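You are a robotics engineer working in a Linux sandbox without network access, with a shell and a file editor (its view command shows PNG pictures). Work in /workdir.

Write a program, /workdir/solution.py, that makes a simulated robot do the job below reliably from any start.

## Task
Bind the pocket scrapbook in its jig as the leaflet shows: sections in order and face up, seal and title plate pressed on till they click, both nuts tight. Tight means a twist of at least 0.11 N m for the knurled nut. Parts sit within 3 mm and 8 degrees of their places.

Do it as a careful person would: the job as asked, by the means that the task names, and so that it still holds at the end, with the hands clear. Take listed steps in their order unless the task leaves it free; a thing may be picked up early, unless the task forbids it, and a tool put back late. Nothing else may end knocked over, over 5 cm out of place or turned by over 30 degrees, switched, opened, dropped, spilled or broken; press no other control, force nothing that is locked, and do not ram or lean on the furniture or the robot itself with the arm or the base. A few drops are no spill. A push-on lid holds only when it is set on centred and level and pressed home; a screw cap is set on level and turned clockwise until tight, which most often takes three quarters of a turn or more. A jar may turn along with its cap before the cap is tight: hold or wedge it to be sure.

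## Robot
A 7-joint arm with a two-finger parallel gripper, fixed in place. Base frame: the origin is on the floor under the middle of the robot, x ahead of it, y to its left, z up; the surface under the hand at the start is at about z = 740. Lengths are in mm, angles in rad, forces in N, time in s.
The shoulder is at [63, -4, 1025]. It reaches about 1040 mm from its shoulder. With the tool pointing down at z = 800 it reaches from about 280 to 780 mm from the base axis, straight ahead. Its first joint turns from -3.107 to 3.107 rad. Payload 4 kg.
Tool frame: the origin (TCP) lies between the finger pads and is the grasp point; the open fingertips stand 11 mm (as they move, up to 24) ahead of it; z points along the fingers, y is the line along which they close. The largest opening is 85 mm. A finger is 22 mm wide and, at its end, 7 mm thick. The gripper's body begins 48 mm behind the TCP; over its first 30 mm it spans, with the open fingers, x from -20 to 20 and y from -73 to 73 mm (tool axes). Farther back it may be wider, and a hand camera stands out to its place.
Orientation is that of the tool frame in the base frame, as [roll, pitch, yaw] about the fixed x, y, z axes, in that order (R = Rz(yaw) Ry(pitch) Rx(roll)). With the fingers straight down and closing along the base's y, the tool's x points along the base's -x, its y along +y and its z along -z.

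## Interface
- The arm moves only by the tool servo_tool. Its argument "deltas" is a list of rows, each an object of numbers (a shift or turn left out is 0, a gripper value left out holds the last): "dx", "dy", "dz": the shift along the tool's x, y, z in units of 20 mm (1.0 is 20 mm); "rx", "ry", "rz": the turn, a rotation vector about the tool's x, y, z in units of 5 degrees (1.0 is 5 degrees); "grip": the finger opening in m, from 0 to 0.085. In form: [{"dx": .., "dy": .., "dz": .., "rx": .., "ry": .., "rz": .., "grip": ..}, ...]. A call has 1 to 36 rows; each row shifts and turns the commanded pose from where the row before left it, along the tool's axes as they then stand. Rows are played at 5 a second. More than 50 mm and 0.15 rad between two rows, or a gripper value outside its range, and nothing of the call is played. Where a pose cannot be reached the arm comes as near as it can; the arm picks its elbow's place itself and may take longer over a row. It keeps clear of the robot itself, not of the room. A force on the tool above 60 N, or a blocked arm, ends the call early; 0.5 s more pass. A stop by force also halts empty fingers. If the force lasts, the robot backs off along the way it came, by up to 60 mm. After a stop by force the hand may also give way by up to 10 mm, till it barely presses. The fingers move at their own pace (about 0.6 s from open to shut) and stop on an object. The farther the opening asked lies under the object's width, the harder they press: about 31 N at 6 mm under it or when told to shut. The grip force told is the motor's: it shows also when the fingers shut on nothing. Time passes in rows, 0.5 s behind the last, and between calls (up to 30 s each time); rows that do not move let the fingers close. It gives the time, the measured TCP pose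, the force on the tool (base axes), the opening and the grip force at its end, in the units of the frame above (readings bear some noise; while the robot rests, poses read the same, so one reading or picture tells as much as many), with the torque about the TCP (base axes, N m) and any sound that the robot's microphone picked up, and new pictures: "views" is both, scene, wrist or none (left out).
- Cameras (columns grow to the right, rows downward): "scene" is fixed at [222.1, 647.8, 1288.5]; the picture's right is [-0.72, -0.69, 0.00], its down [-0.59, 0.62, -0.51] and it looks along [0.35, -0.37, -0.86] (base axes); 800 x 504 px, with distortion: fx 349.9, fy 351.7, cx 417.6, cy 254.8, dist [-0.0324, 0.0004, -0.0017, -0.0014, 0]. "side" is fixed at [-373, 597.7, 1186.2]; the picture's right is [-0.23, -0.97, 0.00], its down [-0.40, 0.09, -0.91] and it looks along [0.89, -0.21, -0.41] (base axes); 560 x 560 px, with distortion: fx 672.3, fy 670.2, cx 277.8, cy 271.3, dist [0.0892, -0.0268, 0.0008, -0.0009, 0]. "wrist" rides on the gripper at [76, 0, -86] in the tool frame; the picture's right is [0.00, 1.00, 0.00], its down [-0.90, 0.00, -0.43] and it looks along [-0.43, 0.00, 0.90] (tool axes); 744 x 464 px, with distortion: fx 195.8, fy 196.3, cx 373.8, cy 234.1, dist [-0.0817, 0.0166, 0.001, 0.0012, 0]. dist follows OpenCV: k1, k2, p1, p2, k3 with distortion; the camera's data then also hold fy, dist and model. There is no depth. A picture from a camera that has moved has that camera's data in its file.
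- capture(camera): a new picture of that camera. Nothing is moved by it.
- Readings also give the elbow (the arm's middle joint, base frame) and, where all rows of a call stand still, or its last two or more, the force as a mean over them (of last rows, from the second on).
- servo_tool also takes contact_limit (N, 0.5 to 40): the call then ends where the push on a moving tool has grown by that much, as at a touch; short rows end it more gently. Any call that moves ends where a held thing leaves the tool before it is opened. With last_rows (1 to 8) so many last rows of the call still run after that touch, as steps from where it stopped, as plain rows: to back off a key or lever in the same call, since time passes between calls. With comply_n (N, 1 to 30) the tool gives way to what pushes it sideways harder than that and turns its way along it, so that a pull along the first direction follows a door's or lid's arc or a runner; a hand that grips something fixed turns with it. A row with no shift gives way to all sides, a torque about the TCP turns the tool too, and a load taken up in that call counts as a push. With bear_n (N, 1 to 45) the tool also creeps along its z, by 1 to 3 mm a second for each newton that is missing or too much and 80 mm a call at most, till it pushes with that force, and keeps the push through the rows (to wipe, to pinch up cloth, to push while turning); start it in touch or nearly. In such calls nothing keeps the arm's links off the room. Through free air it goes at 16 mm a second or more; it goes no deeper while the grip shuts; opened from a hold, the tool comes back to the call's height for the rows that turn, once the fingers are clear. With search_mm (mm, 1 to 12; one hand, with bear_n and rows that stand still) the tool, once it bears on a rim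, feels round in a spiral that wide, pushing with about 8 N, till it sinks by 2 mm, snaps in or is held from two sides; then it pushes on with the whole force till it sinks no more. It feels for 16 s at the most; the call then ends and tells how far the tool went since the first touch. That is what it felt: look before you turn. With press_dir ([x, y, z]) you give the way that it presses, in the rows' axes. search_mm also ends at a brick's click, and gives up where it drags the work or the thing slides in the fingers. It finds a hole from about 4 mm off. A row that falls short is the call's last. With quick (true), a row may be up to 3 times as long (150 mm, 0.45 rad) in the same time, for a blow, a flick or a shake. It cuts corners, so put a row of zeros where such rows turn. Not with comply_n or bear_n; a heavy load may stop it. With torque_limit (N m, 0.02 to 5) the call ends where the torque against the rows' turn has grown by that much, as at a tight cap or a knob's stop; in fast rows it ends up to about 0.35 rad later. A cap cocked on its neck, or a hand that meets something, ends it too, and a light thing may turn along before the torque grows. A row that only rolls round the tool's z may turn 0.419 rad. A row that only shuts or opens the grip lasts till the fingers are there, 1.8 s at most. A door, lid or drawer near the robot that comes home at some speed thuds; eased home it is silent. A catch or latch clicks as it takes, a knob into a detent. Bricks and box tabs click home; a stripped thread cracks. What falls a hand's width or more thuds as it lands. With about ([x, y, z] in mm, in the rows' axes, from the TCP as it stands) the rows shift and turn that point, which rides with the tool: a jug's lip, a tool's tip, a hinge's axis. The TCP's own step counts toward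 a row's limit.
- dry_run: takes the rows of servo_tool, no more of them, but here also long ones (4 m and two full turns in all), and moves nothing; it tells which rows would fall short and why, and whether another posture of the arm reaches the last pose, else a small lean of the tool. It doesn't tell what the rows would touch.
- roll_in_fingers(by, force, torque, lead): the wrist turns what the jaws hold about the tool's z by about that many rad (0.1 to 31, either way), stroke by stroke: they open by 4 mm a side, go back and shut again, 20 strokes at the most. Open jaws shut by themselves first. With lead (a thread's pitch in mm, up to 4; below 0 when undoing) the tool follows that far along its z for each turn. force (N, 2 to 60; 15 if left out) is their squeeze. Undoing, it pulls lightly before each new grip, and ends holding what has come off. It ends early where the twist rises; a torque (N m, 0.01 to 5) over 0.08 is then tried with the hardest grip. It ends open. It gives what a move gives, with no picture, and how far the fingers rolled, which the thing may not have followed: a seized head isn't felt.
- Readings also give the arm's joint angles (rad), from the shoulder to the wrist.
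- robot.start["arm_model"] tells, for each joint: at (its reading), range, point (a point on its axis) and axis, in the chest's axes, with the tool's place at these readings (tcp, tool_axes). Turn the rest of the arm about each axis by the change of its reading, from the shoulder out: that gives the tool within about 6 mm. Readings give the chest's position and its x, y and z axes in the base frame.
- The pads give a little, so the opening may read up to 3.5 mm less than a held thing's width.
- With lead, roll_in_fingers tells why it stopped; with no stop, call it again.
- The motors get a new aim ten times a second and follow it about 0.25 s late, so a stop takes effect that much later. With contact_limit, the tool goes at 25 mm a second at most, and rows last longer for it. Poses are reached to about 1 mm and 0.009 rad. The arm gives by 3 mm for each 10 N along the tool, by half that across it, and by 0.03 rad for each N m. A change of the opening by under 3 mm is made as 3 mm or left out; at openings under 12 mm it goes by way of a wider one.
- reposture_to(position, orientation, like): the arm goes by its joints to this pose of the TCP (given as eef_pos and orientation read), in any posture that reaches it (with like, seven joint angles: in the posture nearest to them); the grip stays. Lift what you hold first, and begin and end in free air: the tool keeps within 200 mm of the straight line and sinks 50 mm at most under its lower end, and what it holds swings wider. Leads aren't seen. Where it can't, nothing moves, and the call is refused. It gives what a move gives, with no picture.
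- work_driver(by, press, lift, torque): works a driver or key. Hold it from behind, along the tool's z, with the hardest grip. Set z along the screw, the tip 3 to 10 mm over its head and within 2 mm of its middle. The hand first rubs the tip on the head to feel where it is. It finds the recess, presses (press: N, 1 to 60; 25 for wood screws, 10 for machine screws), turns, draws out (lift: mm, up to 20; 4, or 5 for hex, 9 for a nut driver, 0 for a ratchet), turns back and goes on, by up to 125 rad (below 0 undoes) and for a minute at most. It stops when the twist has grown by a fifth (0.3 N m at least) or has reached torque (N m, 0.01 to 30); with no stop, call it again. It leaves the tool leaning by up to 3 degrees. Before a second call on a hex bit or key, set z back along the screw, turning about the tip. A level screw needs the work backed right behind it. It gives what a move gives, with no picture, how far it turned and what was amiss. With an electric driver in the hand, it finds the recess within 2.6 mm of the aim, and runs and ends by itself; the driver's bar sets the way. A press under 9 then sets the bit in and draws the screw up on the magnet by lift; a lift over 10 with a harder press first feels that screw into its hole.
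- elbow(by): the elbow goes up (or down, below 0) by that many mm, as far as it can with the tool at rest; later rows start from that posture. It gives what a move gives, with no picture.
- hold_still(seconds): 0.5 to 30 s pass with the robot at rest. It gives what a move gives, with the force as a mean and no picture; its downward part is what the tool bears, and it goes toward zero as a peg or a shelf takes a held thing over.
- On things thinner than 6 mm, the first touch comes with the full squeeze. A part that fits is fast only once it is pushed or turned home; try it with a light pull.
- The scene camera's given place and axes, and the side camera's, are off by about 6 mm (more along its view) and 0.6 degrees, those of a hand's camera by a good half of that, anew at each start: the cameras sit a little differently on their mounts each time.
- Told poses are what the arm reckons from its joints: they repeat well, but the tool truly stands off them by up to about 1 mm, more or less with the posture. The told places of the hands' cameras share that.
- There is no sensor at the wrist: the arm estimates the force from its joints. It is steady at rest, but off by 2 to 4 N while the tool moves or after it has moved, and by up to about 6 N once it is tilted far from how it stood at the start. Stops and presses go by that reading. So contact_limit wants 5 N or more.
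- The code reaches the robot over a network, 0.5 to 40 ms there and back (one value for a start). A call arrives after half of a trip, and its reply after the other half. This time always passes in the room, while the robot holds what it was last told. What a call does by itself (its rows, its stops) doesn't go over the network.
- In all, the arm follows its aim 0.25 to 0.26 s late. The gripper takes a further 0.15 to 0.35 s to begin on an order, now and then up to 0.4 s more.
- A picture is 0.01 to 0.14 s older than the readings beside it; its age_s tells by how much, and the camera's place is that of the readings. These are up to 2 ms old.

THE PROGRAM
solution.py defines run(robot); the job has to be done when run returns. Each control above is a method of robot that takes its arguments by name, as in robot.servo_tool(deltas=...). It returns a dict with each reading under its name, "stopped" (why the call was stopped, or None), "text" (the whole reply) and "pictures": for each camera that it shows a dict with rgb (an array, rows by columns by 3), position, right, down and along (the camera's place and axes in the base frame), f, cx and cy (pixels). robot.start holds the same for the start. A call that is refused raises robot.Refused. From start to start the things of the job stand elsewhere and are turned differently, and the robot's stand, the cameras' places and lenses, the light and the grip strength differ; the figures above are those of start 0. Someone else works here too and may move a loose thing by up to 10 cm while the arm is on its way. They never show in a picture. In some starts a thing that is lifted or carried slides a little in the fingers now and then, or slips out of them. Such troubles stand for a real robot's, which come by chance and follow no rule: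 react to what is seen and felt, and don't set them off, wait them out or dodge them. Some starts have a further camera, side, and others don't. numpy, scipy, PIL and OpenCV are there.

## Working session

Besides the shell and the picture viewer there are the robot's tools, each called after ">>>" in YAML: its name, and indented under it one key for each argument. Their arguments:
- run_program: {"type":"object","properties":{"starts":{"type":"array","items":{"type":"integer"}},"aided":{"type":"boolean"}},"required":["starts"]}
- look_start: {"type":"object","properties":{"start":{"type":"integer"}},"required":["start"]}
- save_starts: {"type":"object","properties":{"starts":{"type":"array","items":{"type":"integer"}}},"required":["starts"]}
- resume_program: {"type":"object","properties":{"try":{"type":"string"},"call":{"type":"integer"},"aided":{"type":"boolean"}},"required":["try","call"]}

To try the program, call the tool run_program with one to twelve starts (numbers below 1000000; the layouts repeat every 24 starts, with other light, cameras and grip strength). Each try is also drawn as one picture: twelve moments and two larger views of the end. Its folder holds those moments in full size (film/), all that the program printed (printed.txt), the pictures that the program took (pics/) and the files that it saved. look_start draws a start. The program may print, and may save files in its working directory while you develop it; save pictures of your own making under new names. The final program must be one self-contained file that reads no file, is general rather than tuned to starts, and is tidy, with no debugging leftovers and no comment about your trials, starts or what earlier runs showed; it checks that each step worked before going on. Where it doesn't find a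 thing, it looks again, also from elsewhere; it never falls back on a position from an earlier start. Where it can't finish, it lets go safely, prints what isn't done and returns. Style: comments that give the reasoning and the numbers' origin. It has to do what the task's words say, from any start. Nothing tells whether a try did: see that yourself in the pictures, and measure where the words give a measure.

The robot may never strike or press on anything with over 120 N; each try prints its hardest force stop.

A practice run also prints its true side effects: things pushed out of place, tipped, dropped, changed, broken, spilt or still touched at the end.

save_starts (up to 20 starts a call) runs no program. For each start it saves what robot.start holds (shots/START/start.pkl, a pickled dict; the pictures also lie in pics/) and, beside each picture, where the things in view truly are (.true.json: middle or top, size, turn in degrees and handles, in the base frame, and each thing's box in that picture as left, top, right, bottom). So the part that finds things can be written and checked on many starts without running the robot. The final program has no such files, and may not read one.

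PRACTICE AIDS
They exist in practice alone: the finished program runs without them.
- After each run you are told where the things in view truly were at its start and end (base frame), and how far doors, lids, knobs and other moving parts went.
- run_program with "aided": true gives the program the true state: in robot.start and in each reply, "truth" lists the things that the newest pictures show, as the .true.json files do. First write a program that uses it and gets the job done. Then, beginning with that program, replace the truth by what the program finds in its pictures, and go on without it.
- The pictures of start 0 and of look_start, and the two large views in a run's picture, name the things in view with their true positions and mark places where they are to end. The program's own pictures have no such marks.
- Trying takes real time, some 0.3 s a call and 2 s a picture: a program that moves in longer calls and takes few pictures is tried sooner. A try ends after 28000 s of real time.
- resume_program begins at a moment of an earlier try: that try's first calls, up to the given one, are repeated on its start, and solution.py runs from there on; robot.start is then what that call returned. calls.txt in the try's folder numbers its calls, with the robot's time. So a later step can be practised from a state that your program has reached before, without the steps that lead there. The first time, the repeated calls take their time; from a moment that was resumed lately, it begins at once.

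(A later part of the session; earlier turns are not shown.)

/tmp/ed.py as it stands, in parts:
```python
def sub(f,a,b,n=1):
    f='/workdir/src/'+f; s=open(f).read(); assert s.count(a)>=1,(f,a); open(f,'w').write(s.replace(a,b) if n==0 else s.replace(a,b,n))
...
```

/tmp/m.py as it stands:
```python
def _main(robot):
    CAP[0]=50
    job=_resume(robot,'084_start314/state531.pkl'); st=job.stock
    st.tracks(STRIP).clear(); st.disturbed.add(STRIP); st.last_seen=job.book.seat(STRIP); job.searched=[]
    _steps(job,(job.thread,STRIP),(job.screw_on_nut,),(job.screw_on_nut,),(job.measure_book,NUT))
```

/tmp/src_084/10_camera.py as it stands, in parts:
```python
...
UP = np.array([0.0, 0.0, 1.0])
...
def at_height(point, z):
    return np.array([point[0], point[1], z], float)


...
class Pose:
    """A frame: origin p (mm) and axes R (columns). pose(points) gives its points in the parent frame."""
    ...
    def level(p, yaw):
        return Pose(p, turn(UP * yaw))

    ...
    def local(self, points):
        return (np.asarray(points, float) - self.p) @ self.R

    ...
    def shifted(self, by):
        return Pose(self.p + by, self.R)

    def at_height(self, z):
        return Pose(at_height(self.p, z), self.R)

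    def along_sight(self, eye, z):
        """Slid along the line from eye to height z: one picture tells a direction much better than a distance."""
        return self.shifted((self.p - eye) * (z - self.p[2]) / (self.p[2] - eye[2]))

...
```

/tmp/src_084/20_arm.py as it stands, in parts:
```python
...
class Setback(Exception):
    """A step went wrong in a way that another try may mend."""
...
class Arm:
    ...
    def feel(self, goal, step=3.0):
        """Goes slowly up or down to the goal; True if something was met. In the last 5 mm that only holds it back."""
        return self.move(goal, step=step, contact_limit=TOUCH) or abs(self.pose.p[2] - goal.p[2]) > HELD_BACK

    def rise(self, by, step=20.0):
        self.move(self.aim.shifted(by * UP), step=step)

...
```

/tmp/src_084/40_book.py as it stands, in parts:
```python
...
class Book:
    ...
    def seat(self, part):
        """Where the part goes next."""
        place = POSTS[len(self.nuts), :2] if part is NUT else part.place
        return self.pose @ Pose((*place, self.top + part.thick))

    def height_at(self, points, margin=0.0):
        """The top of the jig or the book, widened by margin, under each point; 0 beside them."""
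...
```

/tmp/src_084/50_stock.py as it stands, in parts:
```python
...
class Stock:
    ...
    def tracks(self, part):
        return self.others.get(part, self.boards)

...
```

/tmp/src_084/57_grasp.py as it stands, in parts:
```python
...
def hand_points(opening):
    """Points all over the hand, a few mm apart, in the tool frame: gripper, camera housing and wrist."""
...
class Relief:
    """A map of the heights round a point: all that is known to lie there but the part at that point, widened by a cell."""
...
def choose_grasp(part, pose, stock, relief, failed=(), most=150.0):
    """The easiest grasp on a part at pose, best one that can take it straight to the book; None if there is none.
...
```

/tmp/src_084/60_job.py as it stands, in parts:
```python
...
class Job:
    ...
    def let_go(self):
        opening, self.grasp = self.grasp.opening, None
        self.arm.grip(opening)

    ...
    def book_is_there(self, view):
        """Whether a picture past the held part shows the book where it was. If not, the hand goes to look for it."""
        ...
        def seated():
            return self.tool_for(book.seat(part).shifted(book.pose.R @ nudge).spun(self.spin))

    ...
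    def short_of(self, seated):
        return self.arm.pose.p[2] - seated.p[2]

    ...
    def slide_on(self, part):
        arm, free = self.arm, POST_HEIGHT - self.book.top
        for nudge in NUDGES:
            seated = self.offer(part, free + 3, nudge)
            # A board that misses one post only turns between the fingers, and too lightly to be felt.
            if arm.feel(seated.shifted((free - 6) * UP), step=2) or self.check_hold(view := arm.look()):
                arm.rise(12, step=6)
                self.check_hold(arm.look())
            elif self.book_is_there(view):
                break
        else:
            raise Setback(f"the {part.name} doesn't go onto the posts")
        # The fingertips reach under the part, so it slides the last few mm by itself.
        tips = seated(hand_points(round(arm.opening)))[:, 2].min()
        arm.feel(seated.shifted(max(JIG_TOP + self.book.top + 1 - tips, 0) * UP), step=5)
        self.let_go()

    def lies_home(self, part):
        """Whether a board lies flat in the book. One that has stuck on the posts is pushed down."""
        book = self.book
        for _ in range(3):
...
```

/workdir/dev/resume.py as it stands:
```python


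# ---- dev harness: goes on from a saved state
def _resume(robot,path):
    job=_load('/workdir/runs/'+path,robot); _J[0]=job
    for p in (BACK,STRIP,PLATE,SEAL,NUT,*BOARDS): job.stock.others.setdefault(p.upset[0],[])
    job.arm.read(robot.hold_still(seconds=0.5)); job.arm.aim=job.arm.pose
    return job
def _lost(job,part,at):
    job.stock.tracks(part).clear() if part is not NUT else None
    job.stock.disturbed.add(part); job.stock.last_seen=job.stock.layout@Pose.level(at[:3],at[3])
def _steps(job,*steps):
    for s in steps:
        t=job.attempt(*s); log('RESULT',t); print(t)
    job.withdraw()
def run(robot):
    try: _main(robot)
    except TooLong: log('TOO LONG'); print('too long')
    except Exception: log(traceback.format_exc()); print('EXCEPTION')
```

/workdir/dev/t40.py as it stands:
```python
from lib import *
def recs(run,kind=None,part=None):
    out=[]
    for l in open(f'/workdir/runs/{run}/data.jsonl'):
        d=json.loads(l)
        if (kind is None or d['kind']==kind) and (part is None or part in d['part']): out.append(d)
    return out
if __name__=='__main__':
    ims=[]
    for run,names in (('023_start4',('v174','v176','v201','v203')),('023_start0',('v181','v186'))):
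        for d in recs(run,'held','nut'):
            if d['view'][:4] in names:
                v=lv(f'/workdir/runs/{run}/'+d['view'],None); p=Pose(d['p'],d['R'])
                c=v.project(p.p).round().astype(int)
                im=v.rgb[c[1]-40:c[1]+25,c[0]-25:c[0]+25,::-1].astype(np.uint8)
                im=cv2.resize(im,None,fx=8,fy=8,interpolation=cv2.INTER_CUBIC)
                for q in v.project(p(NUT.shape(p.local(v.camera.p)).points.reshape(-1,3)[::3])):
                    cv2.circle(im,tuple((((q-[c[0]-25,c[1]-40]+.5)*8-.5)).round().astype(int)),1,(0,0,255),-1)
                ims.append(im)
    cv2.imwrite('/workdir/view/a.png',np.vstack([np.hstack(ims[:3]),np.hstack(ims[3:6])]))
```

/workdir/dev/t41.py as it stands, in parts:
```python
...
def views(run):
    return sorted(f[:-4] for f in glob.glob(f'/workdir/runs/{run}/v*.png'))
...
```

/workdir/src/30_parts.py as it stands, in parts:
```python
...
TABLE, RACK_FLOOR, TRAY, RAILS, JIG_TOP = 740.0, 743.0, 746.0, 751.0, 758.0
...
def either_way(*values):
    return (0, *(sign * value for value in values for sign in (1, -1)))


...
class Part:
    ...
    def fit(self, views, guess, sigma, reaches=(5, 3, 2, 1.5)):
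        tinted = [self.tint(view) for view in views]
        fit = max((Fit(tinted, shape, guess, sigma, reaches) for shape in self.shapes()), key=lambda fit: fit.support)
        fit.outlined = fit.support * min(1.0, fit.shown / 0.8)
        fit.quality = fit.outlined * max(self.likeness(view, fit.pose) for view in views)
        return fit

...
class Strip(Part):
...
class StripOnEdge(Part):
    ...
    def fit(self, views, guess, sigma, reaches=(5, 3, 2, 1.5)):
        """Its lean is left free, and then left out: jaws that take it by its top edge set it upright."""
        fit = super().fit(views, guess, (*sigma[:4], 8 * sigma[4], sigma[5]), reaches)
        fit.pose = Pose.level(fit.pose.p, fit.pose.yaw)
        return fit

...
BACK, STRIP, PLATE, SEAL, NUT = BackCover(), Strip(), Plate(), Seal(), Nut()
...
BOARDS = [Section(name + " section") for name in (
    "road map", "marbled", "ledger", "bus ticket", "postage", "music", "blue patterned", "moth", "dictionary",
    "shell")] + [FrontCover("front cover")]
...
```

>>> resume_program:
  try: "084_start314"
  call: 596

```text
start 314: the program ran to its end; ended at 1281 s after 146 calls; force stops 0; side effects: none; picture: runs/085_start314/film.png
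truly, at the start (base frame, mm): binding jig middle [425.0, 470.0, 751.0], turned 0.0 degrees; back cover middle [272.0, 334.0, 783.0], turned 172.0 degrees; road map section middle [628.0, 544.0, 753.0], turned 14.0 degrees; marbled section middle [71.0, 354.0, 753.0], turned -7.0 degrees; ledger section middle [667.0, 410.0, 753.0], turned 18.0 degrees; bus ticket section middle [265.0, 468.0, 753.0], turned -9.0 degrees; postage section middle [713.0, 569.0, 753.0], turned 14.0 degrees; music section middle [158.0, 342.0, 753.0], turned -7.0 degrees; blue patterned section middle [544.0, 520.0, 753.0], turned 18.0 degrees; moth section middle [90.0, 492.0, 753.0], turned -9.0 degrees; dictionary section middle [752.0, 434.0, 753.0], turned 14.0 degrees; shell section middle [177.0, 480.0, 753.0], turned -7.0 degrees; front cover middle [582.0, 386.0, 753.0], turned 16.0 degrees; brass spine strip middle [392.0, 591.0, 752.0], turned 102.0 degrees; bee seal medallion middle [396.0, 309.0, 754.0], turned -13.0 degrees; title plate middle [459.0, 295.0, 753.0], turned -13.0 degrees
truly, at the end (base frame, mm): binding jig middle [425.0, 470.0, 751.0], turned 0.0 degrees; back cover middle [425.0, 470.0, 789.0], turned 0.0 degrees; road map section middle [425.0, 471.0, 763.0], turned 0.0 degrees; marbled section middle [425.0, 471.0, 767.0], turned 0.0 degrees; ledger section middle [424.0, 471.0, 772.0], turned 0.0 degrees; bus ticket section middle [425.0, 470.0, 776.0], turned 0.0 degrees; postage section middle [425.0, 470.0, 781.0], turned 0.0 degrees; music section middle [425.0, 470.0, 785.0], turned 0.0 degrees; blue patterned section middle [425.0, 470.0, 789.0], turned 0.0 degrees; moth section middle [425.0, 470.0, 794.0], turned 0.0 degrees; dictionary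 section middle [424.0, 470.0, 798.0], turned 0.0 degrees; shell section middle [425.0, 470.0, 803.0], turned 1.0 degrees; front cover middle [425.0, 471.0, 807.0], turned 1.0 degrees; brass spine strip middle [416.0, 474.0, 813.0], turned 0.0 degrees; bee seal medallion middle [434.0, 447.0, 811.0], turned -1.0 degrees; title plate middle [434.0, 495.0, 810.0], turned 1.0 degrees
too long
```

```bash
cd /workdir; cut -c1-200 runs/085_start314/log.txt | head -90; grep -n "def explains" -B2 -A3 src/40_book.py | head; grep -n "def note\b" -A50 src/50_stock.py
```

```text
[816 c532 v0] == thread brass strip cpu 1
[819 c535 v1]   note brass strip [('(-8.4,4.1,812.2 y-0.6 t0.5)', 0.79), ('(-18.6,-1.8,825.1 y-0.4 t18.9)', 0.66)]
[826 c539 v3]   bookfit 2 [-1.07  0.79] 0.3 sup 0.68 shown 0.97
[829 c541 v4]   note brass strip [('(-18.6,-1.8,825.1 y-0.4 t18.9)', 0.66), ('(-9.2,-2.7,812.7 y-0.6 t0.2)', 0.79)]
[831 c543 v5]   note brass strip [('(-8.9,3.7,811.3 y-0.5 t0.0)', 0.79), ('(-18.6,1.9,819.5 y0.4 t2.9)', 0.68)]
[834 c545 v6]   note brass strip [('(-19.5,-0.4,819.3 y-1.1 t9.7)', 0.71)]
[837 c547 v7]   note brass strip [('(-8.9,3.7,811.3 y-0.5 t0.0)', 0.79)]
[841 c550 v8]   note brass strip []
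[844 c553 v9]   note brass strip [('(-9.1,4.7,814.8 y-0.6 t4.3)', 0.84)]
[847 c555 v10]   note brass strip [('(-9.2,3.9,810.9 y-0.4 t0.9)', 0.84)]
[849 c557 v11]   locate q 0.75 (-9.1,4.2,809.9 y-0.3 t7.4) from (-9.2,3.9,810.9 y-0.4 t0.9)
[849 c557 v11]  DRAG brass strip (-9.1,4.2,809.9 y-0.3 t7.4)
[852 c559 v12]   note brass strip [('(-19.3,-0.6,816.7 y-0.6 t10.3)', 0.77), ('(-8.7,4.3,810.0 y-0.5 t0.5)', 0.84)]
[852 c559 v12]   note brass strip on its edge []
[876 c565 v13]   note brass strip [('(-8.7,4.3,810.0 y-0.5 t0.5)', 0.84)]
[876 c565 v13]   elbow 0.41
[887 c572 v14]   note brass strip [('(-8.7,4.3,810.0 y-0.5 t0.5)', 0.84)]
[887 c572 v14]   note brass strip on its edge []
[903 c574 v15]   note brass strip []
[903 c574 v15]   note brass strip on its edge []
[903 c574 v15]   elbow -0.39
[920 c577 v16]   note brass strip []
[920 c577 v16]   note brass strip on its edge []
[936 c579 v17]   note brass strip []
[936 c579 v17]   note brass strip on its edge []
[953 c581 v18]   note brass strip [('(-8.7,4.3,810.0 y-0.5 t0.5)', 0.84)]
[953 c581 v18]   note brass strip on its edge []
[953 c581 v18]   elbow -0.4
[973 c587 v19]   note brass strip []
[973 c587 v19]   note brass strip on its edge []
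[993 c589 v20]   note brass strip [('(49.4,0.4,779.0 y2.3 t21.0)', 0.68)]
[993 c589 v20]   note brass strip on its edge []
[993 c589 v20]   elbow -0.4
[1017 c594 v20]   elbow -0.37
[1021 c600 v21]   note brass strip []
[1028 c602 v22]   note brass strip []
[1028 c602 v22]   elbow -0.36
[1034 c606 v23]   note brass strip [('(-8.7,4.3,810.0 y-0.5 t0.5)', 0.84)]
[1034 c606 v23]   note brass strip on its edge []
[1052 c608 v24]   note brass strip [('(-82.8,-16.5,818.2 y4.3 t0.8)', 0.59)]
[1052 c608 v24]   note brass strip on its edge [('(-38.7,-3.4,769.0 y0.4 t0.0)', 0.54)]
[1069 c610 v25]   note brass strip [('(-8.7,4.3,810.0 y-0.5 t0.5)', 0.84)]
[1073 c612 v26]   note brass strip on its edge []
[1073 c612 v26] SETBACK found no way to take the brass strip
[1073 c612 v26]  recover NoneType (-38.6,-73.2,869.1 y90.2 t0.2) 0.0
[1079 c616 v27]   note brass strip [('(-9.1,3.4,813.7 y0.1 t12.4)', 0.86), ('(-19.5,-0.6,815.2 y-0.7 t10.9)', 0.77)]
[1086 c620 v29]   on_book [-0.68 -1.1  -3.17] [ 2.6   0.53 -0.12] sup 0.55 q 0.55
[1086 c620 v29]   bookfit 2 [0.06 0.25] 0.1 sup 0.66 shown 0.97
[1089 c622 v30]   note brass strip [('(-9.1,3.4,813.7 y0.1 t12.4)', 0.86)]
[1093 c624 v31]   note brass strip on its edge []
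[1098 c626 v32]   note brass strip []
[1098 c626 v32]   note brass strip on its edge []
[1116 c628 v33]   note brass strip []
[1116 c628 v33]   note brass strip on its edge []
[1126 c630 v34]   note brass strip []
[1126 c630 v34]   note brass strip on its edge []
[1137 c632 v35]   note brass strip []
[1137 c632 v35]   note brass strip on its edge []
[1148 c634 v36]   note brass strip []
[1148 c634 v36]   note brass strip on its edge []
[1158 c636 v37]   note brass strip []
[1158 c636 v37]   note brass strip on its edge []
[1169 c638 v38]   note brass strip []
[1169 c638 v38]   note brass strip on its edge []
[1169 c638 v38]   elbow -0.36
[1183 c644 v39]   note brass strip [('(71.8,-10.6,814.8 y1.3 t5.0)', 0.57)]
[1183 c644 v39]   note brass strip on its edge []
[1195 c646 v40]   note brass strip [('(-9.1,3.4,813.7 y0.1 t12.4)', 0.86)]
[1197 c648 v41]   note brass strip [('(-9.1,3.4,813.7 y0.1 t12.4)', 0.86)]
[1200 c650 v42]   note brass strip [('(49.4,0.4,779.0 y2.3 t21.0)', 0.68)]
[1200 c650 v42]   note brass strip on its edge []
[1211 c652 v43]   note brass strip [('(38.0,1.3,816.9 y0.5 t5.8)', 0.71)]
[1211 c652 v43]   note brass strip on its edge [('(28.3,1.5,775.0 y0.0 t0.0)', 0.61)]
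[1222 c654 v44]   note brass strip [('(-9.1,3.4,813.7 y0.1 t12.4)', 0.86)]
[1226 c656 v45]   note brass strip on its edge []
[1236 c662 v46]   note brass strip [('(-9.1,3.4,813.7 y0.1 t12.4)', 0.86)]
[1247 c668 v47]   note brass strip on its edge []
[1250 c670 v48]   note brass strip [('(-9.1,3.4,813.7 y0.1 t12.4)', 0.86)]
[1250 c670 v48]   note brass strip on its edge []
[1261 c672 v49]   note brass strip []
[1261 c672 v49]   note brass strip on its edge [('(-34.5,3.3,776.2 y2.1 t0.0)', 0.47)]
[1272 c674 v50]   note brass strip on its edge []
[1276 c676 v51]   note brass strip on its edge []
[1281 c677 v51] TOO LONG
94-        return all(level_gap(hole, post) < 3 for hole, post in zip(part.nearest(pose, seat)(own), seat(own)))
95-
96:    def explains(self, part, pose, eye):
97-        """Whether what looks like a loose part at this pose, seen from eye, is rather the jig or the book."""
98-        under = pose(part.underside())
99-        if (self.height_at(under, -4) - under[:, 2]).max() > 6:
133:    def note(self, view, part, centre, half, rests):
134-        """Searches a picture for parts of this kind, and returns the tracks of those seen."""
135-        seen, eye = [], view.camera.p
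136-        aimed_at = [track for track in self.tracks(part) if level_gap(track.pose.p, centre) < 10]
137-        fits = part.sightings(view, centre, half, rests, [track.pose for track in aimed_at], bool(self.last_seen))
138-        for fit in part.distinct([fit for fit in fits if self.possible(part, fit.pose, eye)], eye):
139-            features, weight = looks(view, fit.pose, self.table) if part in BOARDS else (None, 0.0)
140-
141-            def same(track):
142-                contrary = weight and weight * (misfit(features)[track.misfits.argmin()] - misfit(features).min())
143-                return (level_gap(track.pose.p, fit.pose.p) < part.spacing and track not in seen
144-                        and (alike(track.pose, fit.pose, 6, 0.1) or contrary < 4))
145-
146-            track = next(filter(same, self.tracks(part)), None)
147-            if track is None:
148-                if self.off_table(view, part, fit.pose):
149-                    continue
150-                track = Track(self.last_seen or self.layout)
151-                self.tracks(part).append(track)
152-            if track in aimed_at or fit.quality > track.quality:
153-                track.pose, track.quality = part.nearest(fit.pose, track.pose), max(track.quality, fit.quality)
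154-            if weight:
155-                track.learn(features, weight * fit.quality)
156-            seen.append(track)
157-        return seen
158-
159-    def possible(self, part, pose, eye):
160-        """Only the book is high enough to prop a part up steeply, or far over the racks. A small part lies on it or not."""
161-        if isinstance(part, Overturned):  # from afar, a faint print passes for none, and so does the gap beside it
162-            for board, track in self.named(BOARDS[0]).items():
163-                gap = level_gap(pose.along_sight(eye, track.pose.p[2]).p, track.pose.p)
164-                if part not in board.upset and gap < (10 if pose.p[2] > track.pose.p[2] + 2 else 50):
165-                    return False
166-        prop = self.book.height_at(pose.p, 2 if part.small else max(part.half))
167-        if part.small:
168-            highest = max(prop, RAILS) + part.thick + 8
169-        else:
170-            highest = JIG_TOP + POST_HEIGHT + 15 if prop else RAILS + 25
171-        return (TABLE - 5 < pose.p[2] < highest and pose.tilt < (1.3 if prop else 0.45)
172-                and not self.book.explains(part, pose, eye))
173-
174-    def doubts(self, part):
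175-        """The wanted parts of this kind, and a row of doubts for each: about every track, then about having none."""
176-        wanted = [board for board in BOARDS if board not in self.book.layers] if part in BOARDS else [part]
177-        rows = [[track.doubt(p) for track in self.tracks(part)] + [MOST_DOUBT] * len(wanted) for p in wanted]
178-        return wanted, np.array(rows, ndmin=2)
179-
180-    def named(self, part):
181-        """The track of each part of this kind that has one."""
182-        tracks, (wanted, doubts) = self.tracks(part), self.doubts(part)
183-        return {p: tracks[column] for p, column in zip(wanted, linear_sum_assignment(doubts)[1]) if column < len(tracks)}
```

```bash
cd /workdir; cat src/57_grasp.py; sed -n 28,34p src/60_job.py; sed -n 190,312p src/60_job.py
```

```text
# ---------------------------------------------------------------- choosing a grasp

FINGER_HALF = 11.0
PITCHES = either_way(3, 6, *range(10, 51, 5))
LEAST_COVER = 1.2  # mm of a part's edge that the pads need


@functools.cache
def hand_points(opening):
    """Points all over the hand, a few mm apart, in the tool frame: gripper, camera housing and wrist."""
    wrist = np.array([48 * heading(k * math.pi / 4) + z * UP for k in range(8) for z in (-110, -310)])
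    hulls = hand_hulls(opening) + [box_corners((50, 100), (-25, 25), (-75, -130)), wrist]
    points = np.vstack([(hull[:, None] * share + hull * (1 - share)).reshape(-1, 3)
                        for hull in hulls for share in np.linspace(0, 0.5, 5)])
    return np.vstack([*hulls, points[np.unique(np.round(points / 4), axis=0, return_index=True)[1]]])


@functools.cache
def tip_points(opening):
    across = np.array([0, 4, 7.5]) + opening / 2
    return box_corners(np.linspace(-FINGER_HALF, FINGER_HALF, 7), np.r_[across, -across], (fingertip(opening),))


class Relief:
    """A map of the heights round a point: all that is known to lie there but the part at that point, widened by a cell."""

    CELL, CELLS = 1.5, 170

    def __init__(self, stock, centre):
        steps = np.arange(-self.CELLS, self.CELLS + 1) * self.CELL
        points = box_corners(steps + centre[0], steps + centre[1], (JIG_TOP,))
        tops = [stock.book.height_at(points)]
        tops += [box_height(pose, half, points) for pose, half in stock.blocks(centre)
                 if level_gap(pose.p, centre) < 260 + max(half)]
        self.heights = cv2.dilate(np.maximum(np.max(tops, 0), TABLE).reshape(len(steps), -1), np.ones((3, 3)))
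        self.corner = points[0, :2]

    def at(self, points):
        cells = np.clip(np.round((points[..., :2] - self.corner) / self.CELL).astype(int), 0, 2 * self.CELLS)
        return self.heights[cells[..., 0], cells[..., 1]]

    def depth(self, points):
        """How deep (mm) the deepest of these points lies in something; below 0 if all are clear."""
        return (self.at(points) - points[..., 2]).max()

    def settled(self, part, pose, inset):
        """The pose that a part sinks to: on the plane, lowest at its middle, that clears all under it but its rim."""
        under = pose(part.underside(inset))
        rows = np.c_[np.ones(len(under)), under[:, :2] - under[:, :2].mean(0)]
        z, *slope = linprog((1, 0, 0), -rows, -self.at(under), bounds=(None, None)).x
        lean = unit(np.array([slope[1], -slope[0], 0])) * math.atan(math.hypot(*slope))
        sunk = Pose(at_height(pose.p, z + part.thick), turn(lean) @ turn(UP * pose.yaw))
        return sunk if sunk.p[2] < pose.p[2] + 2 else pose

    def slide(self, part, pose, way, inset):
        """The poses that a part takes every 5 mm as it is drawn this way, up to where it would bump into something."""
        pose = self.settled(part, pose, inset)
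        for _ in range(30):
            under, after = pose(part.underside(inset)), self.settled(part, pose.shifted(5 * way), inset)
            bumps = (self.at(under + 7 * way) > np.maximum(self.at(under), under[:, 2]) + 2).any()
            if bumps or after.p[2] > pose.p[2] + 0.3:
                return
            yield (pose := after)


class Grasp:
    """A way to hold a part. tool is the tool's pose in the part's frame.

    A pitch (about the line on which the jaws close) or a roll leans the hand back toward the robot, for parts
    that an upright hand can't reach, or away from what a part leans on.
    """

    def __init__(self, part, side, pitch, roll, shift, slack):
        pitched = downward(side) @ turn((0, math.radians(pitch), 0))
        R = pitched @ turn((math.radians(roll), 0, 0))
        higher, corner = part.width / 2 * abs(R[2, 1]), FINGER_HALF * abs(pitched[2, 0])
        depth = max(part.thick - part.tips, higher + 4 - part.stands)
        # Leaning fingers meet the part with their lowest corner, so they go on till that is at its middle.
        tip = np.array([*part.grip_at, -depth]) + shift * heading(side) + FINGER_HALF * at_height(pitched[:, 2], 0)
        self.part, self.side = part, side
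        self.width = part.width * math.cos(math.radians(roll))
        self.opening = min(round(self.width + 2 * slack), 85)
        self.tool = Pose(tip - R[:, 2] * fingertip(self.width), R)
        self.way_out = UP - 0.5 * at_height(pitched[:, 2], 0) + math.tan(math.radians(roll)) * pitched[:, 1]
        self.cover = part.stands + depth - higher + 0.75 * corner  # how much of the edge the higher pad has
        self.stroke = part.stands + depth + higher + corner  # from where the lower one clears the part
        self.room = 0.0  # under the fingertips, once they are shut
        self.upright = abs(pitch) <= part.most_pitch and abs(roll) <= part.most_roll and abs(shift) <= part.most_shift
        self.back = self.upright * (64 if part.small else 35)  # mm; this starts the camera more nearly over the part

    def over(self, pose, height=0.0, back=0.0):
        """The tool's pose on its way in to a part at pose."""
        return pose @ self.tool.shifted(height * self.way_out - back * heading(self.side))

    def way_in(self, pose):
        """Poses down a slope and then straight down, so near together that no corner of the book fits between them."""
        slope = [self.over(pose, 30 + share * (50 if self.part.small else 45), share * self.back)
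                 for share in np.linspace(1, 0, 7)]
        return slope + [self.over(pose, height) for height in (18, 10, 4, 0)]

    def keep_clear(self, pose, relief):
        """Takes the part higher up where the fingertips would meet something."""
        tips = self.over(pose)(np.vstack([tip_points(self.opening), tip_points(round(self.width))]))
        room = -relief.depth(tips)
        if self.part.small:  # whatever it lies on is likely to be wider
            room = min(room, pose.local(tips)[:, 2].min() + self.part.thick)
        lift = max(0.5 - room, 0.0)
        self.tool, self.cover, self.room = self.tool.shifted(lift * UP), self.cover - lift, room + lift

    def spin_for(self, seat):
        """The seat, turned as the part allows, that suits the wrist best; None if the hand can't get there."""
        seats = [seat.spun(spin) for spin in self.part.spins]
        seats = [s for s in seats if self.upright and in_reach(self.over(s)) and in_reach(self.over(s, 50))]
        return min(seats, key=lambda s: abs(stance(self.over(s))[0]), default=None)


def crowding(tools, opening, point, stock, headroom=15.0):
    """How far (mm) the hand stands out of the space known to be free, when it works at this point."""
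    points, at = hand_points(opening), stock.layout.local(point)
    hand = np.vstack([stock.layout.local(tool(points)) for tool in tools])
    height = hand[:, 2] + JIG_TOP - TABLE
    beside = np.abs(hand[:, 0]).max() - max(FREE_SIDE, abs(at[0]) + 25)
    behind = (hand[:, 1] - 0.5 * height).max() - max(FREE_BACK, at[1] + 15)
    low = RAILS + headroom - TABLE - height[np.tile(points[:, 2] < -40, len(tools))].min()  # the body over the racks
    return max(beside, 0) + max(behind, 0) + 10 * max(low, 0)


def choose_grasp(part, pose, stock, relief, failed=(), most=150.0):
    """The easiest grasp on a part at pose, best one that can take it straight to the book; None if there is none.

    Costs are in degrees of pitch, up to most. failed holds tool poses and openings that came to nothing.
    """
    rolls = [roll for roll in part.rolls if abs(roll) <= part.most_level_roll + math.degrees(pose.tilt)]
    choices = [(abs(pitch) + 3 * abs(roll) + shift ** 2 / 100 + 3 * (part.slack - slack), side, pitch, roll, shift, slack)
               for side, pitch, roll, shift, slack
               in itertools.product(part.sides, PITCHES, rolls, part.shifts, (part.slack, 2.5))]
    chosen, least = None, most
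    for cost, *choice in sorted(choices):
        if cost >= least:
            break
        grasp = Grasp(part, *choice)
        if not in_reach(grasp.over(pose)):
            continue
        grasp.keep_clear(pose, relief)
        tool = grasp.over(pose)
        if grasp.cover < LEAST_COVER + 0.5 or not in_reach(grasp.over(pose, 25)):
            continue
        cost += abs(stance(tool)[0]) + 15 * max(3.8 - grasp.cover, 0)
        cost += 25 * (grasp.spin_for(stock.book.seat(part)) is None)  # it would have to be set down and taken again
        for other, opening in failed:  # with the hand turned half round, the fingers come to the same places
            apart = level_gap(tool.p, other.p) / 20 + np.linalg.norm(np.cross(tool.R[:, 1:].T, other.R[:, 1:].T))
            cost += ramp(apart + abs(opening - grasp.opening) / 8, 1, 0) * (20 + 5 * tool.R[:, 0] @ other.R[:, 0])
        for back, extra in ((grasp.back, 0), (0, 20)):
            if cost + extra < least:
                grasp.back = back
                way = grasp.way_in(pose)
                extra += crowding([way[0], way[-1]], grasp.opening, pose.p, stock)
                if cost + extra < least and all(relief.depth(step(hand_points(grasp.opening))) < 0.5 for step in way[::-1]):
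                    chosen, least = grasp, cost + extra
                    break
    return chosen


def leaning(part, pose):
    """Whether a board or the strip is propped up by more than the fingers' friction can drag it against."""
    return isinstance(part, (Section, Strip)) and bool(pose.tilt > 0.15)


    def plan(self, part, track):
        """A grasp for the part; None if there is no good one, or if three have failed where it lies."""
        if part is STRIP:
            self.stock.note_stand(track.pose)
        relief = Relief(self.stock, track.pose.p)
        grasp = choose_grasp(part, track.pose, self.stock, relief, track.failed) if len(track.failed) < 3 else None
        # The pads ride up over a leaning board that they barely reach, so that is tried only if it can't be moved.
        poor = grasp and leaning(part, track.pose) and grasp.cover < 3.0 and not track.strikes
        return None if poor else grasp

    def glimpse(self, part, track, grasp):
        """A picture from the start of the grasp's way in, if that bears the track out. Otherwise it counts against it."""
        stock, planned, view = self.stock, track.pose, None
        try:
            if grasp:
                self.travel(grasp.way_in(planned)[0], grip=grasp.opening)
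            picture = self.arm.look() if grasp else self.look_closely(planned.p)
            if track in stock.note(picture, part, planned.p, 130, [planned.p[2] - part.thick]):
                view = picture
        finally:  # also where the hand didn't get there
            if view is None:
                track.strikes += 2
                track.failed += [(grasp.over(planned), grasp.opening)] if grasp else []
                stock.last_seen = stock.last_seen or planned
        return view

    def close_in(self, wanted):
        """Comes to 30 mm over the part with a grasp for it. It is looked at anew, for it may have been moved."""
        arm, stock = self.arm, self.stock
        for _ in range(12):
            part, track = self.find(wanted)
            planned, grasp = track.pose, self.plan(part, track)
            views = [self.glimpse(part, track, grasp)]
            if views[0] is None:
                continue
            if stock.likeliest(wanted) != (part, track) or not alike(track.pose, planned, 6, 0.12):
                continue
            if grasp:
                arm.move(grasp.over(track.pose, 30))
            views.append(arm.look() if grasp else self.look_closely(planned.p, (45, 20, -15)))
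            fit = part.locate(views, track.pose)
            track.pose = fit.pose
            if part.small:  # its height is told poorly, but it can't lie under the floor of a rack or of the tray
                floor = min(Relief(stock, fit.pose.p).at(fit.pose.p), TRAY)
                track.pose = fit.pose = fit.pose.along_sight(views[0].camera.p, max(fit.pose.p[2], floor + part.thick))
            if part in BOARDS:
                track.learn(*looks(views[1], fit.pose, stock.table))
            final = self.plan(part, track)
            # A false grip on the book, or a false drag, would do harm, so these take a surer fit.
            harmless = final and self.book.height_at(fit.pose.p) < JIG_TOP + 6
            if stock.last_seen and part.wrong_side(views, fit.pose):
                track.strikes += 2
            elif fit.quality < part.least + (0 if harmless else 0.18):
                track.strikes += 1
            elif stock.likeliest(wanted) != (part, track):
                continue
            elif not final:
                self.drag(part, track)
            else:
                if not alike(final.over(fit.pose, 30), arm.aim, 25, 0.3):
                    self.travel(final.way_in(fit.pose)[0], grip=final.opening)
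                arm.move(final.over(fit.pose, 30), grip=final.opening)
                return track, final
        raise Setback(f"found no way to take the {wanted.name}")

    def reach_down(self, track, grasp):
        """Lowers the open fingers round the part. False if they land on something too high for a grip."""
        arm, part = self.arm, grasp.part
        arm.settle(grasp.over(track.pose, grasp.stroke + 8), within=0.8)
        # The fingers reach farther as they shut, but the lower one of a leaning hand also lifts off the table.
        growth = fingertip(grasp.width) - fingertip(grasp.opening)
        growth -= (grasp.opening - grasp.width) / 2 * abs(grasp.over(track.pose).R[2, 1]) * (not part.small)
        # Pictures tell heights only to 3 mm, so fingertips that may end just over something feel for it.
        beyond = 11 if part.small else (growth + 8) * (grasp.cover < 6 or bool(self.stock.last_seen))
        if part in (PLATE, SEAL) and part not in self.stock.disturbed:
            beyond = 0  # its stand is narrower than itself
        touched = arm.feel(grasp.over(track.pose, -beyond), step=3 if beyond else 5)
        height = track.pose.local(arm.pose.p)[2] - grasp.tool.p[2] + growth  # at which shut fingers would touch
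        if part.small:
            if touched and height + grasp.room > 4.5:
                return False
            track.pose = track.pose.shifted(touched * (height + grasp.room) * UP)
            arm.move(grasp.over(track.pose))
        elif touched or beyond:
            if touched and height > grasp.cover:
                return False
            arm.move(grasp.over(track.pose, touched * max(height + 0.5, min(grasp.room - 4, 0))))
        return True

    def grip_on(self, track, grasp):
        """Shuts the fingers on the part that they stand over. False if they don't get round it."""
        arm = self.arm
        track.failed.append((grasp.over(track.pose), grasp.opening))
        if self.reach_down(track, grasp):
            arm.grip(grasp.width - 10)
            if max(grasp.width - 3.5, 1) < arm.opening < grasp.part.width + 2:
                return True
            arm.grip(grasp.opening)
            self.stock.disturbed.add(grasp.part)  # it may have rolled over between the jaws
        arm.move(grasp.over(track.pose, 40), step=15)
        return False

    def lift(self, track, grasp):
        arm, stock, part = self.arm, self.stock, grasp.part
        self.searched = []
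        self.grasp, self.track, self.held = grasp, track, arm.pose.inverse() @ track.pose
        self.held.p[1] = grasp.tool.inverse().p[1]  # the jaws centre it
        self.seen = self.held
        stock.forget(part, track)
        if part is PLATE and part not in stock.disturbed:
            stock.note_tray(track.pose)
        stock.disturbed.add(part)
        self.check_hold(arm.look(), first=True)
        arm.move(arm.aim.at_height(max(self.lowest(arm.aim), arm.aim.p[2] + 8)), step=10)

    def take(self, part):
        for _ in range(8):
            track, grasp = self.close_in(part)
            if self.grip_on(track, grasp):
                return self.lift(track, grasp)
        track.strikes += 1
        raise Setback(f"the fingers don't get round the {part.name}")
```

```bash
cd /workdir; for r in runs/084_start3*/log.txt runs/079_start*/log.txt runs/074_start*/log.txt runs/070_start*/log.txt; do awk '/== thread brass strip/{f=1} /== screw_on_nut/{f=0} f && /feel slide_on/{s=s" | "$6" "$9} f && /MOVED/{s=s" | MOVED "$6$7$8$9} f&&/TOUCH/{s=s" T"$5} END{print substr(FILENAME,6,12), s}' $r | cut -c1-200; done; sed -n 313,346p src/60_job.py; grep -n "    def feel" -A16 src/20_arm.py; grep -n "^NUDGES\|^TOUCH" src/*.py; sed -n 100,125p src/30_parts.py
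```

```text
084_start312  | True 5.7 | MOVED [-1.031.480.49][-0.3 | False 0.4 | False -0.5 T-0.3
084_start313  | False -0.1 | False -0.3
084_start314  | True 5.8 | True 5.4 | True 5.4 | True 5.8 | False -0.1 | MOVED [0.78-0.92-0.1 | MOVED [0.26-2.52-6.36] | False 2.3 | True 5.5 T1.7
084_start315  | False 0.1 | False 0.2
084_start316  | False -0.3 | False 0.3 T-0.7
084_start317  | False 0.0 | False 0.5
084_start318  | False -0.2 | MOVED [-0.440.371.61][-1.04 | False -0.6 | False 0.3
084_start319  | False 0.3 | False 0.3
084_start320  | MOVED [0.95-1.850.23] | False -0.3 | False -0.4 T-0.2
084_start321  | False 0.2 | False 0.6 T-0.9
084_start322  | MOVED [-1.080.750.01][ | False 0.3 | False -0.0
084_start323  | False -0.4 | False -0.3
079_start299  | False -0.5 | False -0.2
079_start300  | MOVED [-0.281.150.85][ | False -0.2 | False 0.1 T-0.2
079_start301  | True 6.0 | True 5.9 | False 0.5 | MOVED [0.30.67-3.54] | True 3.1 | MOVED [0.560.27-1.05] | True 5.2 | True 5.2 | False 0.1 | False -0.6
079_start302  | False 0.0 | False 0.3
079_start303  | False 0.1 | False 0.0
079_start304  | False -0.2 | False 0.4
079_start305  | True 5.9 | False -0.1 | False 0.4
079_start306  | MOVED [-1.51-0.270.24][-0.16 | False 0.9 | False -0.0
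079_start307  | False -0.1 | False -0.1 T-0.4
079_start308 
079_start309  | MOVED [0.66-0.51-1.41] | False -0.5 | False 0.5
079_start310  | True 6.2 | False -0.3 | False -0.4
074_start286  | False -0.9 | MOVED [0.74-0.593.52] | False 0.7 | False -1.0
074_start288  | False -0.3 | False 0.4
074_start289 
074_start290  | False 0.3 | False 0.2
074_start291  | False 0.2 | False -0.1
074_start292  | False 0.6 | False -0.1
074_start293  | False 0.3 | False 0.3
074_start294  | False -0.7 | False 0.4 T-1.0
074_start295 
074_start296  | True 6.1 | MOVED [-0.74-0.860.03][ | False -0.7 | False -0.4
074_start297  | MOVED [-1.450.380.04][-0.51 | False 1.5 | False 2.2
074_start298  | False 0.0 | False 0.8
070_start274  | False 0.1 | MOVED [0.710.554.69][ | False 2.3 | False -0.6
070_start275  | MOVED [0.43-0.92.93] | False 1.3 | False -0.6
070_start276  | False -0.1 | MOVED [-1.031.581.1] | MOVED [-0.511.95-0.19][-0.54 | False 0.0 | False 0.1 T-0.3
070_start277  | False -0.4 | False 0.3
070_start278  | False -0.1 | False -0.1 T-0.3
070_start279  | False 0.9 | False -0.7
070_start280  | MOVED [-0.13-1.853.38][-1.23 | False 1.2 | MOVED [-0.28-2.533.37][ | MOVED [-0.34-0.440.45][ | True 5.1 | False 0.2 | False -0.2 T0.0
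070_start281  | True 5.7 | MOVED [0.361.95-3.96] | True 3.1 | True 3.4 | True 3.3 | True 3.5 | True 3.3 | False -0.2 | False 0.1
070_start282  | MOVED [-1.78-0.030.43][-0.5 | False -0.2 | False 0.4 T-0.6
070_start283  | False -0.0 | MOVED [0.15-0.81.49] | False -0.6 | False 0.3
070_start284  | MOVED [1.27-0.30.12] | False -0.1 | False 0.8
070_start285  | True 6.3 | True 6.6 | True 6.4 | False -0.6 | False -0.5
    def holding(self):
        return self.grasp is not None and self.arm.opening > self.grasp.width - 6

    def check_hold(self, view, first=False):
        """Sees how the part sits in the fingers. True if it has slid along them or turned between them."""
        arm, part = self.arm, self.grasp.part
        if not self.holding():
            raise Setback(f"the {part.name} has left the fingers")
        before, pads = arm.pose @ self.seen, self.seen.local((0, 0, fingertip(part.width) - 8))
        fit = steady = part.fit([view], before, JUST_GRIPPED if first else UNMOVED, NEARBY[not first:])
        for gain in (0.15, 0.05):  # the second search goes on from where the first ended
            moved = part.in_jaws(view, before if fit is steady else fit.pose, self.grasp.side, pads)
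            if moved.support < fit.support + gain:
                break
            fit = moved
        if fit.support < 0.4:
            if part.small or part.lean:  # the fingers shade or hide it, and it can't be far off while they hold it
                return False
            raise Setback(f"the {part.name} sits askew in the fingers")
        seen = arm.pose.inverse() @ fit.pose
        # The camera sees a held part from the side. A small one was better seen from above, before the grip.
        if fit is not steady or (not part.small and (first or not alike(fit.pose, before, 1.0, 0.02))):
            self.held, self.seen = seen @ self.seen.inverse() @ self.held, seen
        elif first:
            self.seen = seen
        return not alike(fit.pose, before, 1.5, 0.03)

    def tool_for(self, pose):
        return pose @ self.held.inverse()

    def let_go(self):
        opening, self.grasp = self.grasp.opening, None
        self.arm.grip(opening)

157:    def feel(self, goal, step=3.0):
158-        """Goes slowly up or down to the goal; True if something was met. In the last 5 mm that only holds it back."""
159-        return self.move(goal, step=step, contact_limit=TOUCH) or abs(self.pose.p[2] - goal.p[2]) > HELD_BACK
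160-
161-    def rise(self, by, step=20.0):
162-        self.move(self.aim.shifted(by * UP), step=step)
163-
164-    def settle(self, goal, within=0.4):
165-        """The joints stick and come to rest up to 1 mm off, elsewhere after each new approach of 3 mm or more."""
166-        for _ in range(6):
167-            self.move(goal.shifted(3 * UP), goal)
168-            twist = abs(turn_vector(self.pose.R @ goal.R.T)[2])
169-            if level_gap(self.pose.p, goal.p) + 20 * twist < within:
170-                break
171-
172-    def grip(self, opening):
173-        self.play([self.aim], grip=opening)
src/20_arm.py:12:TOUCH = 6.0  # N; the force reading errs by up to 4 N while the arm moves
src/60_job.py:16:NUDGES = [(0, 0, 0), (0, 0, 0), (0, -1.1, 0), (0, 1.1, 0), (-1.1, 0, 0), (1.1, 0, 0)]

    @property
    def spacing(self):
        """Sightings nearer together than this are of the same thing."""
        return max(min(self.half), 6.0)

    def shape(self, eye):
        return self.flat.upper_rim(eye)

    def shapes(self):
        return [self.shape]

    def tint(self, view):
        return view

    def likeness(self, view, pose):
        """From 0 to 1: whether the colours at this pose are the part's. Edges alone fit many things."""
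        return 1.0

    def wrong_side(self, views, pose):
        """Whether close pictures show the other side, where both have the same outline."""
        return False

    def fit(self, views, guess, sigma, reaches=(5, 3, 2, 1.5)):
        tinted = [self.tint(view) for view in views]
        fit = max((Fit(tinted, shape, guess, sigma, reaches) for shape in self.shapes()), key=lambda fit: fit.support)
```

```bash
cd /workdir; cat > dev/t91.py <<'E'
from t41 import *
import pickle
_P={p.name:p for p in (BACK,STRIP,PLATE,SEAL,NUT,*BOARDS)}
for p in list(_P.values()):
    for u in p.upset: _P[u.name]=u
def load(path):
    class U(pickle.Unpickler):
        def persistent_load(self,n): return globals()[n[2:]] if n[:2]=='C:' else _P.get(n)
    return U(open(path,'rb')).load()
job=load('/workdir/runs/084_start314/state531.pkl'); st=job.stock; b=job.book
print(b.top, st.layout.local(b.pose.p), SEAL.half, SEAL.thick, PLATE.half, STRIP.tips, STRIP.stands)
st.tracks(STRIP).clear()
for sh in (STRIP.shifts, either_way(3,6,12,24,41)):
  Strip.shifts=sh
  for x,y,z in [(-9,4,810),(-9,4,812.5),(-9,4,814),(-9,0,812.5),(-9,-4,812.5),(-4,0,814),(-4,3,816),(-29,0,811)]:
    pose=Pose.level(at_height(b.pose((x,y,0)),z),b.pose.yaw)
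    g=choose_grasp(STRIP,pose,st,Relief(st,pose.p))
    print(x,y,z, g and (g.side,g.opening,round(g.cover,1),g.tool.p.round(1),g.upright))
E
cd dev; timeout 250 python t91.py
```

```text
50.0 [0.82 0.25 0.  ] (14.0, 14.0) 7.0 (15.0, 9.0) -4.5 0.0
-9 4 810 None
-9 4 812.5 (1.5707963267948966, 25, np.float64(3.7), array([ 0. ,  1.4, 21.3]), True)
-9 4 814 (1.5707963267948966, 25, np.float64(5.2), array([ 0. ,  1.4, 19.8]), True)
-9 0 812.5 (1.5707963267948966, 25, np.float64(1.7), array([ 0. ,  3.7, 23.7]), True)
-9 -4 812.5 (1.5707963267948966, 25, np.float64(4.0), array([ 0. ,  6. , 20.3]), True)
-4 0 814 (1.5707963267948966, 25, np.float64(3.2), array([ 0. ,  3.7, 22.2]), True)
-4 3 816 (1.5707963267948966, 25, np.float64(4.5), array([-0. , -1.4, 20.5]), True)
-29 0 811 (1.5707963267948966, 25, np.float64(2.5), array([ 0. ,  0. , 21.8]), True)
-9 4 810 None
-9 4 812.5 (1.5707963267948966, 25, np.float64(3.7), array([ 0. ,  1.4, 21.3]), True)
-9 4 814 (1.5707963267948966, 25, np.float64(5.2), array([ 0. ,  1.4, 19.8]), True)
-9 0 812.5 (1.5707963267948966, 25, np.float64(2.3), array([ 0. ,  0.7, 23. ]), True)
-9 -4 812.5 (1.5707963267948966, 25, np.float64(4.0), array([ 0. ,  6. , 20.3]), True)
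-4 0 814 (1.5707963267948966, 25, np.float64(3.8), array([ 0. ,  0.7, 21.5]), True)
-4 3 816 (1.5707963267948966, 25, np.float64(4.5), array([-0. , -1.4, 20.5]), True)
-29 0 811 (1.5707963267948966, 25, np.float64(2.5), array([ 0. ,  0. , 21.8]), True)
```

```bash
cd /workdir; python - <<'E'
import sys; sys.path.insert(0,'/tmp')
from ed import *
sub('60_job.py','''                track.pose = fit.pose = fit.pose.along_sight(views[0].camera.p, max(fit.pose.p[2], floor + part.thick))
''','''                track.pose = fit.pose = fit.pose.along_sight(views[0].camera.p, max(fit.pose.p[2], floor + part.thick))
            elif part is STRIP and self.book.height_at(fit.pose.p) > JIG_TOP + 6 and fit.pose.tilt < 0.25:
                top = max(fit.pose.p[2], self.book.seat(STRIP).p[2] + 1.5)  # there it lies on the emblems' frames
                track.pose = fit.pose = Pose.level(fit.pose.along_sight(views[0].camera.p, top).p, fit.pose.yaw)
''')
sub('60_job.py','''            elif self.book_is_there(view):
                break
        else:
            raise Setback(f"the {part.name} doesn't go onto the posts")
        # The fingertips reach under the part, so it slides the last few mm by itself.
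        tips = seated(hand_points(round(arm.opening)))[:, 2].min()
        arm.feel(seated.shifted(max(JIG_TOP + self.book.top + 1 - tips, 0) * UP), step=5)
        self.let_go()
''','''            elif self.book_is_there(view):
                # The fingertips reach under the part, so it slides the last few mm by itself.
                tips = seated(hand_points(round(arm.opening)))[:, 2].min()
                lowest = seated.shifted(max(JIG_TOP + self.book.top + 1 - tips, 0) * UP)
                arm.feel(lowest, step=5)
                # The posts stand only 13 mm over the cover, so a strip that is held up may be on their tips.
                if part is not STRIP or self.short_of(lowest) < 3.5:
                    return self.let_go()
                arm.rise(12, step=6)
                break
        raise Setback(f"the {part.name} doesn't go onto the posts")
''')
E
sed -n 366,408p src/60_job.py; bash dev/build.sh dev/log.py dev/resume.py /tmp/m.py
```

```text
        arm.feel(tool.shifted(-4 * UP), step=4)
        self.let_go()
        arm.move(arm.aim @ back, (arm.aim @ back).shifted(30 * UP), step=20)

    def set_aside(self):
        """Sets the held part down, best where an upright hand can take it to the book."""
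        part, stock, hand = self.grasp.part, self.stock, self.held.inverse().R
        lean = math.acos(np.clip(-hand[2, 2], -1, 1))
        if part is BACK and lean > max(LEAN_TO_CAMERA, self.grasp.tool.tilt + 0.15):  # it has swung between the pads
            return self.tip_back((0.0, max(lean - (MOST_LEAN if hand[2, 0] > 0 else LEAN_TO_CAMERA), 0.0)))
        spins = (0.0, math.pi) if len(part.spins) <= 2 else part.spins[::3]
        poses = (pose.spun(spin) for pose in self.spare_places() for spin in spins)
        poses = list(itertools.islice((pose for pose in poses if in_reach(self.tool_for(pose))
                                       and in_reach(self.tool_for(pose).shifted(30 * UP))), 150))
        # It may come to lie a little farther off than meant.
        farther = [pose.shifted(8 * unit(at_height(pose.p - SHOULDER, 0))) for pose in poses]
        handy = (pose for pose, far in zip(poses, farther) if choose_grasp(part, far, stock, Relief(stock, far.p), most=25))
        pose = next(handy, poses[0] if poses else self.track.pose)
        self.put_down(pose)
        stock.put(part, self.track, pose)

    def fits_book(self):
        """Finds the turn of the held part's seat that the wrist can reach. False if the grip doesn't allow any."""
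        part, seat = self.grasp.part, self.book.seat(self.grasp.part)
        spun = self.grasp.spin_for(seat)
        if spun is None:
            return False
        self.spin, tool = spun.yaw - seat.yaw, self.tool_for(spun)
        tips = spun.local(tool((0, 0, fingertip(part.width))))[2] + part.thick
        leans = np.degrees(np.abs(stance(tool)[1][:2]))
        return all(leans < (part.most_roll + 3, part.most_pitch + 4)) and (tips > -2 or not part.small)

    def fetch(self, part):
        """Gets the part into an upright hand, if need be by setting it down and taking it again."""
        for _ in range(4):
            if not self.grasp:
                self.take(part)
            if self.grasp.part is not part:
                self.set_right()
            elif self.fits_book():
                return
            else:
                self.set_aside()
2942 solution.py
```

>>> resume_program:
  try: "084_start314"
  call: 596

```text
start 314: the program ran to its end; ended at 1728 s after 601 calls; force stops 0; side effects: tj nut0 is still touched; picture: runs/086_start314/film.png
truly, at the start (base frame, mm): binding jig middle [425.0, 470.0, 751.0], turned 0.0 degrees; back cover middle [272.0, 334.0, 783.0], turned 172.0 degrees; road map section middle [628.0, 544.0, 753.0], turned 14.0 degrees; marbled section middle [71.0, 354.0, 753.0], turned -7.0 degrees; ledger section middle [667.0, 410.0, 753.0], turned 18.0 degrees; bus ticket section middle [265.0, 468.0, 753.0], turned -9.0 degrees; postage section middle [713.0, 569.0, 753.0], turned 14.0 degrees; music section middle [158.0, 342.0, 753.0], turned -7.0 degrees; blue patterned section middle [544.0, 520.0, 753.0], turned 18.0 degrees; moth section middle [90.0, 492.0, 753.0],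 turned -9.0 degrees; dictionary section middle [752.0, 434.0, 753.0], turned 14.0 degrees; shell section middle [177.0, 480.0, 753.0], turned -7.0 degrees; front cover middle [582.0, 386.0, 753.0], turned 16.0 degrees; brass spine strip middle [392.0, 591.0, 752.0], turned 102.0 degrees; bee seal medallion middle [396.0, 309.0, 754.0], turned -13.0 degrees; title plate middle [459.0, 295.0, 753.0], turned -13.0 degrees
truly, at the end (base frame, mm): binding jig middle [425.0, 470.0, 751.0], turned 0.0 degrees; back cover middle [426.0, 470.0, 789.0], turned 0.0 degrees; road map section middle [426.0, 470.0, 763.0], turned 0.0 degrees; marbled section middle [426.0, 470.0, 767.0], turned 0.0 degrees; ledger section middle [425.0, 470.0, 772.0], turned 0.0 degrees; bus ticket section middle [426.0, 470.0, 776.0], turned -1.0 degrees; postage section middle [426.0, 470.0, 781.0], turned -1.0 degrees; music section middle [426.0, 470.0, 785.0], turned 0.0 degrees; blue patterned section middle [426.0, 470.0, 789.0], turned -1.0 degrees; moth section middle [426.0, 469.0, 794.0], turned -1.0 degrees; dictionary section middle [425.0, 469.0, 798.0], turned -1.0 degrees; shell section middle [425.0, 469.0, 803.0], turned 0.0 degrees; front cover middle [426.0, 469.0, 807.0], turned 0.0 degrees; brass spine strip middle [413.0, 484.0, 816.0], turned 180.0 degrees; bee seal medallion middle [435.0, 445.0, 811.0], turned -2.0 degrees; title plate middle [435.0, 493.0, 810.0], turned 0.0 degrees
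None
too long
```

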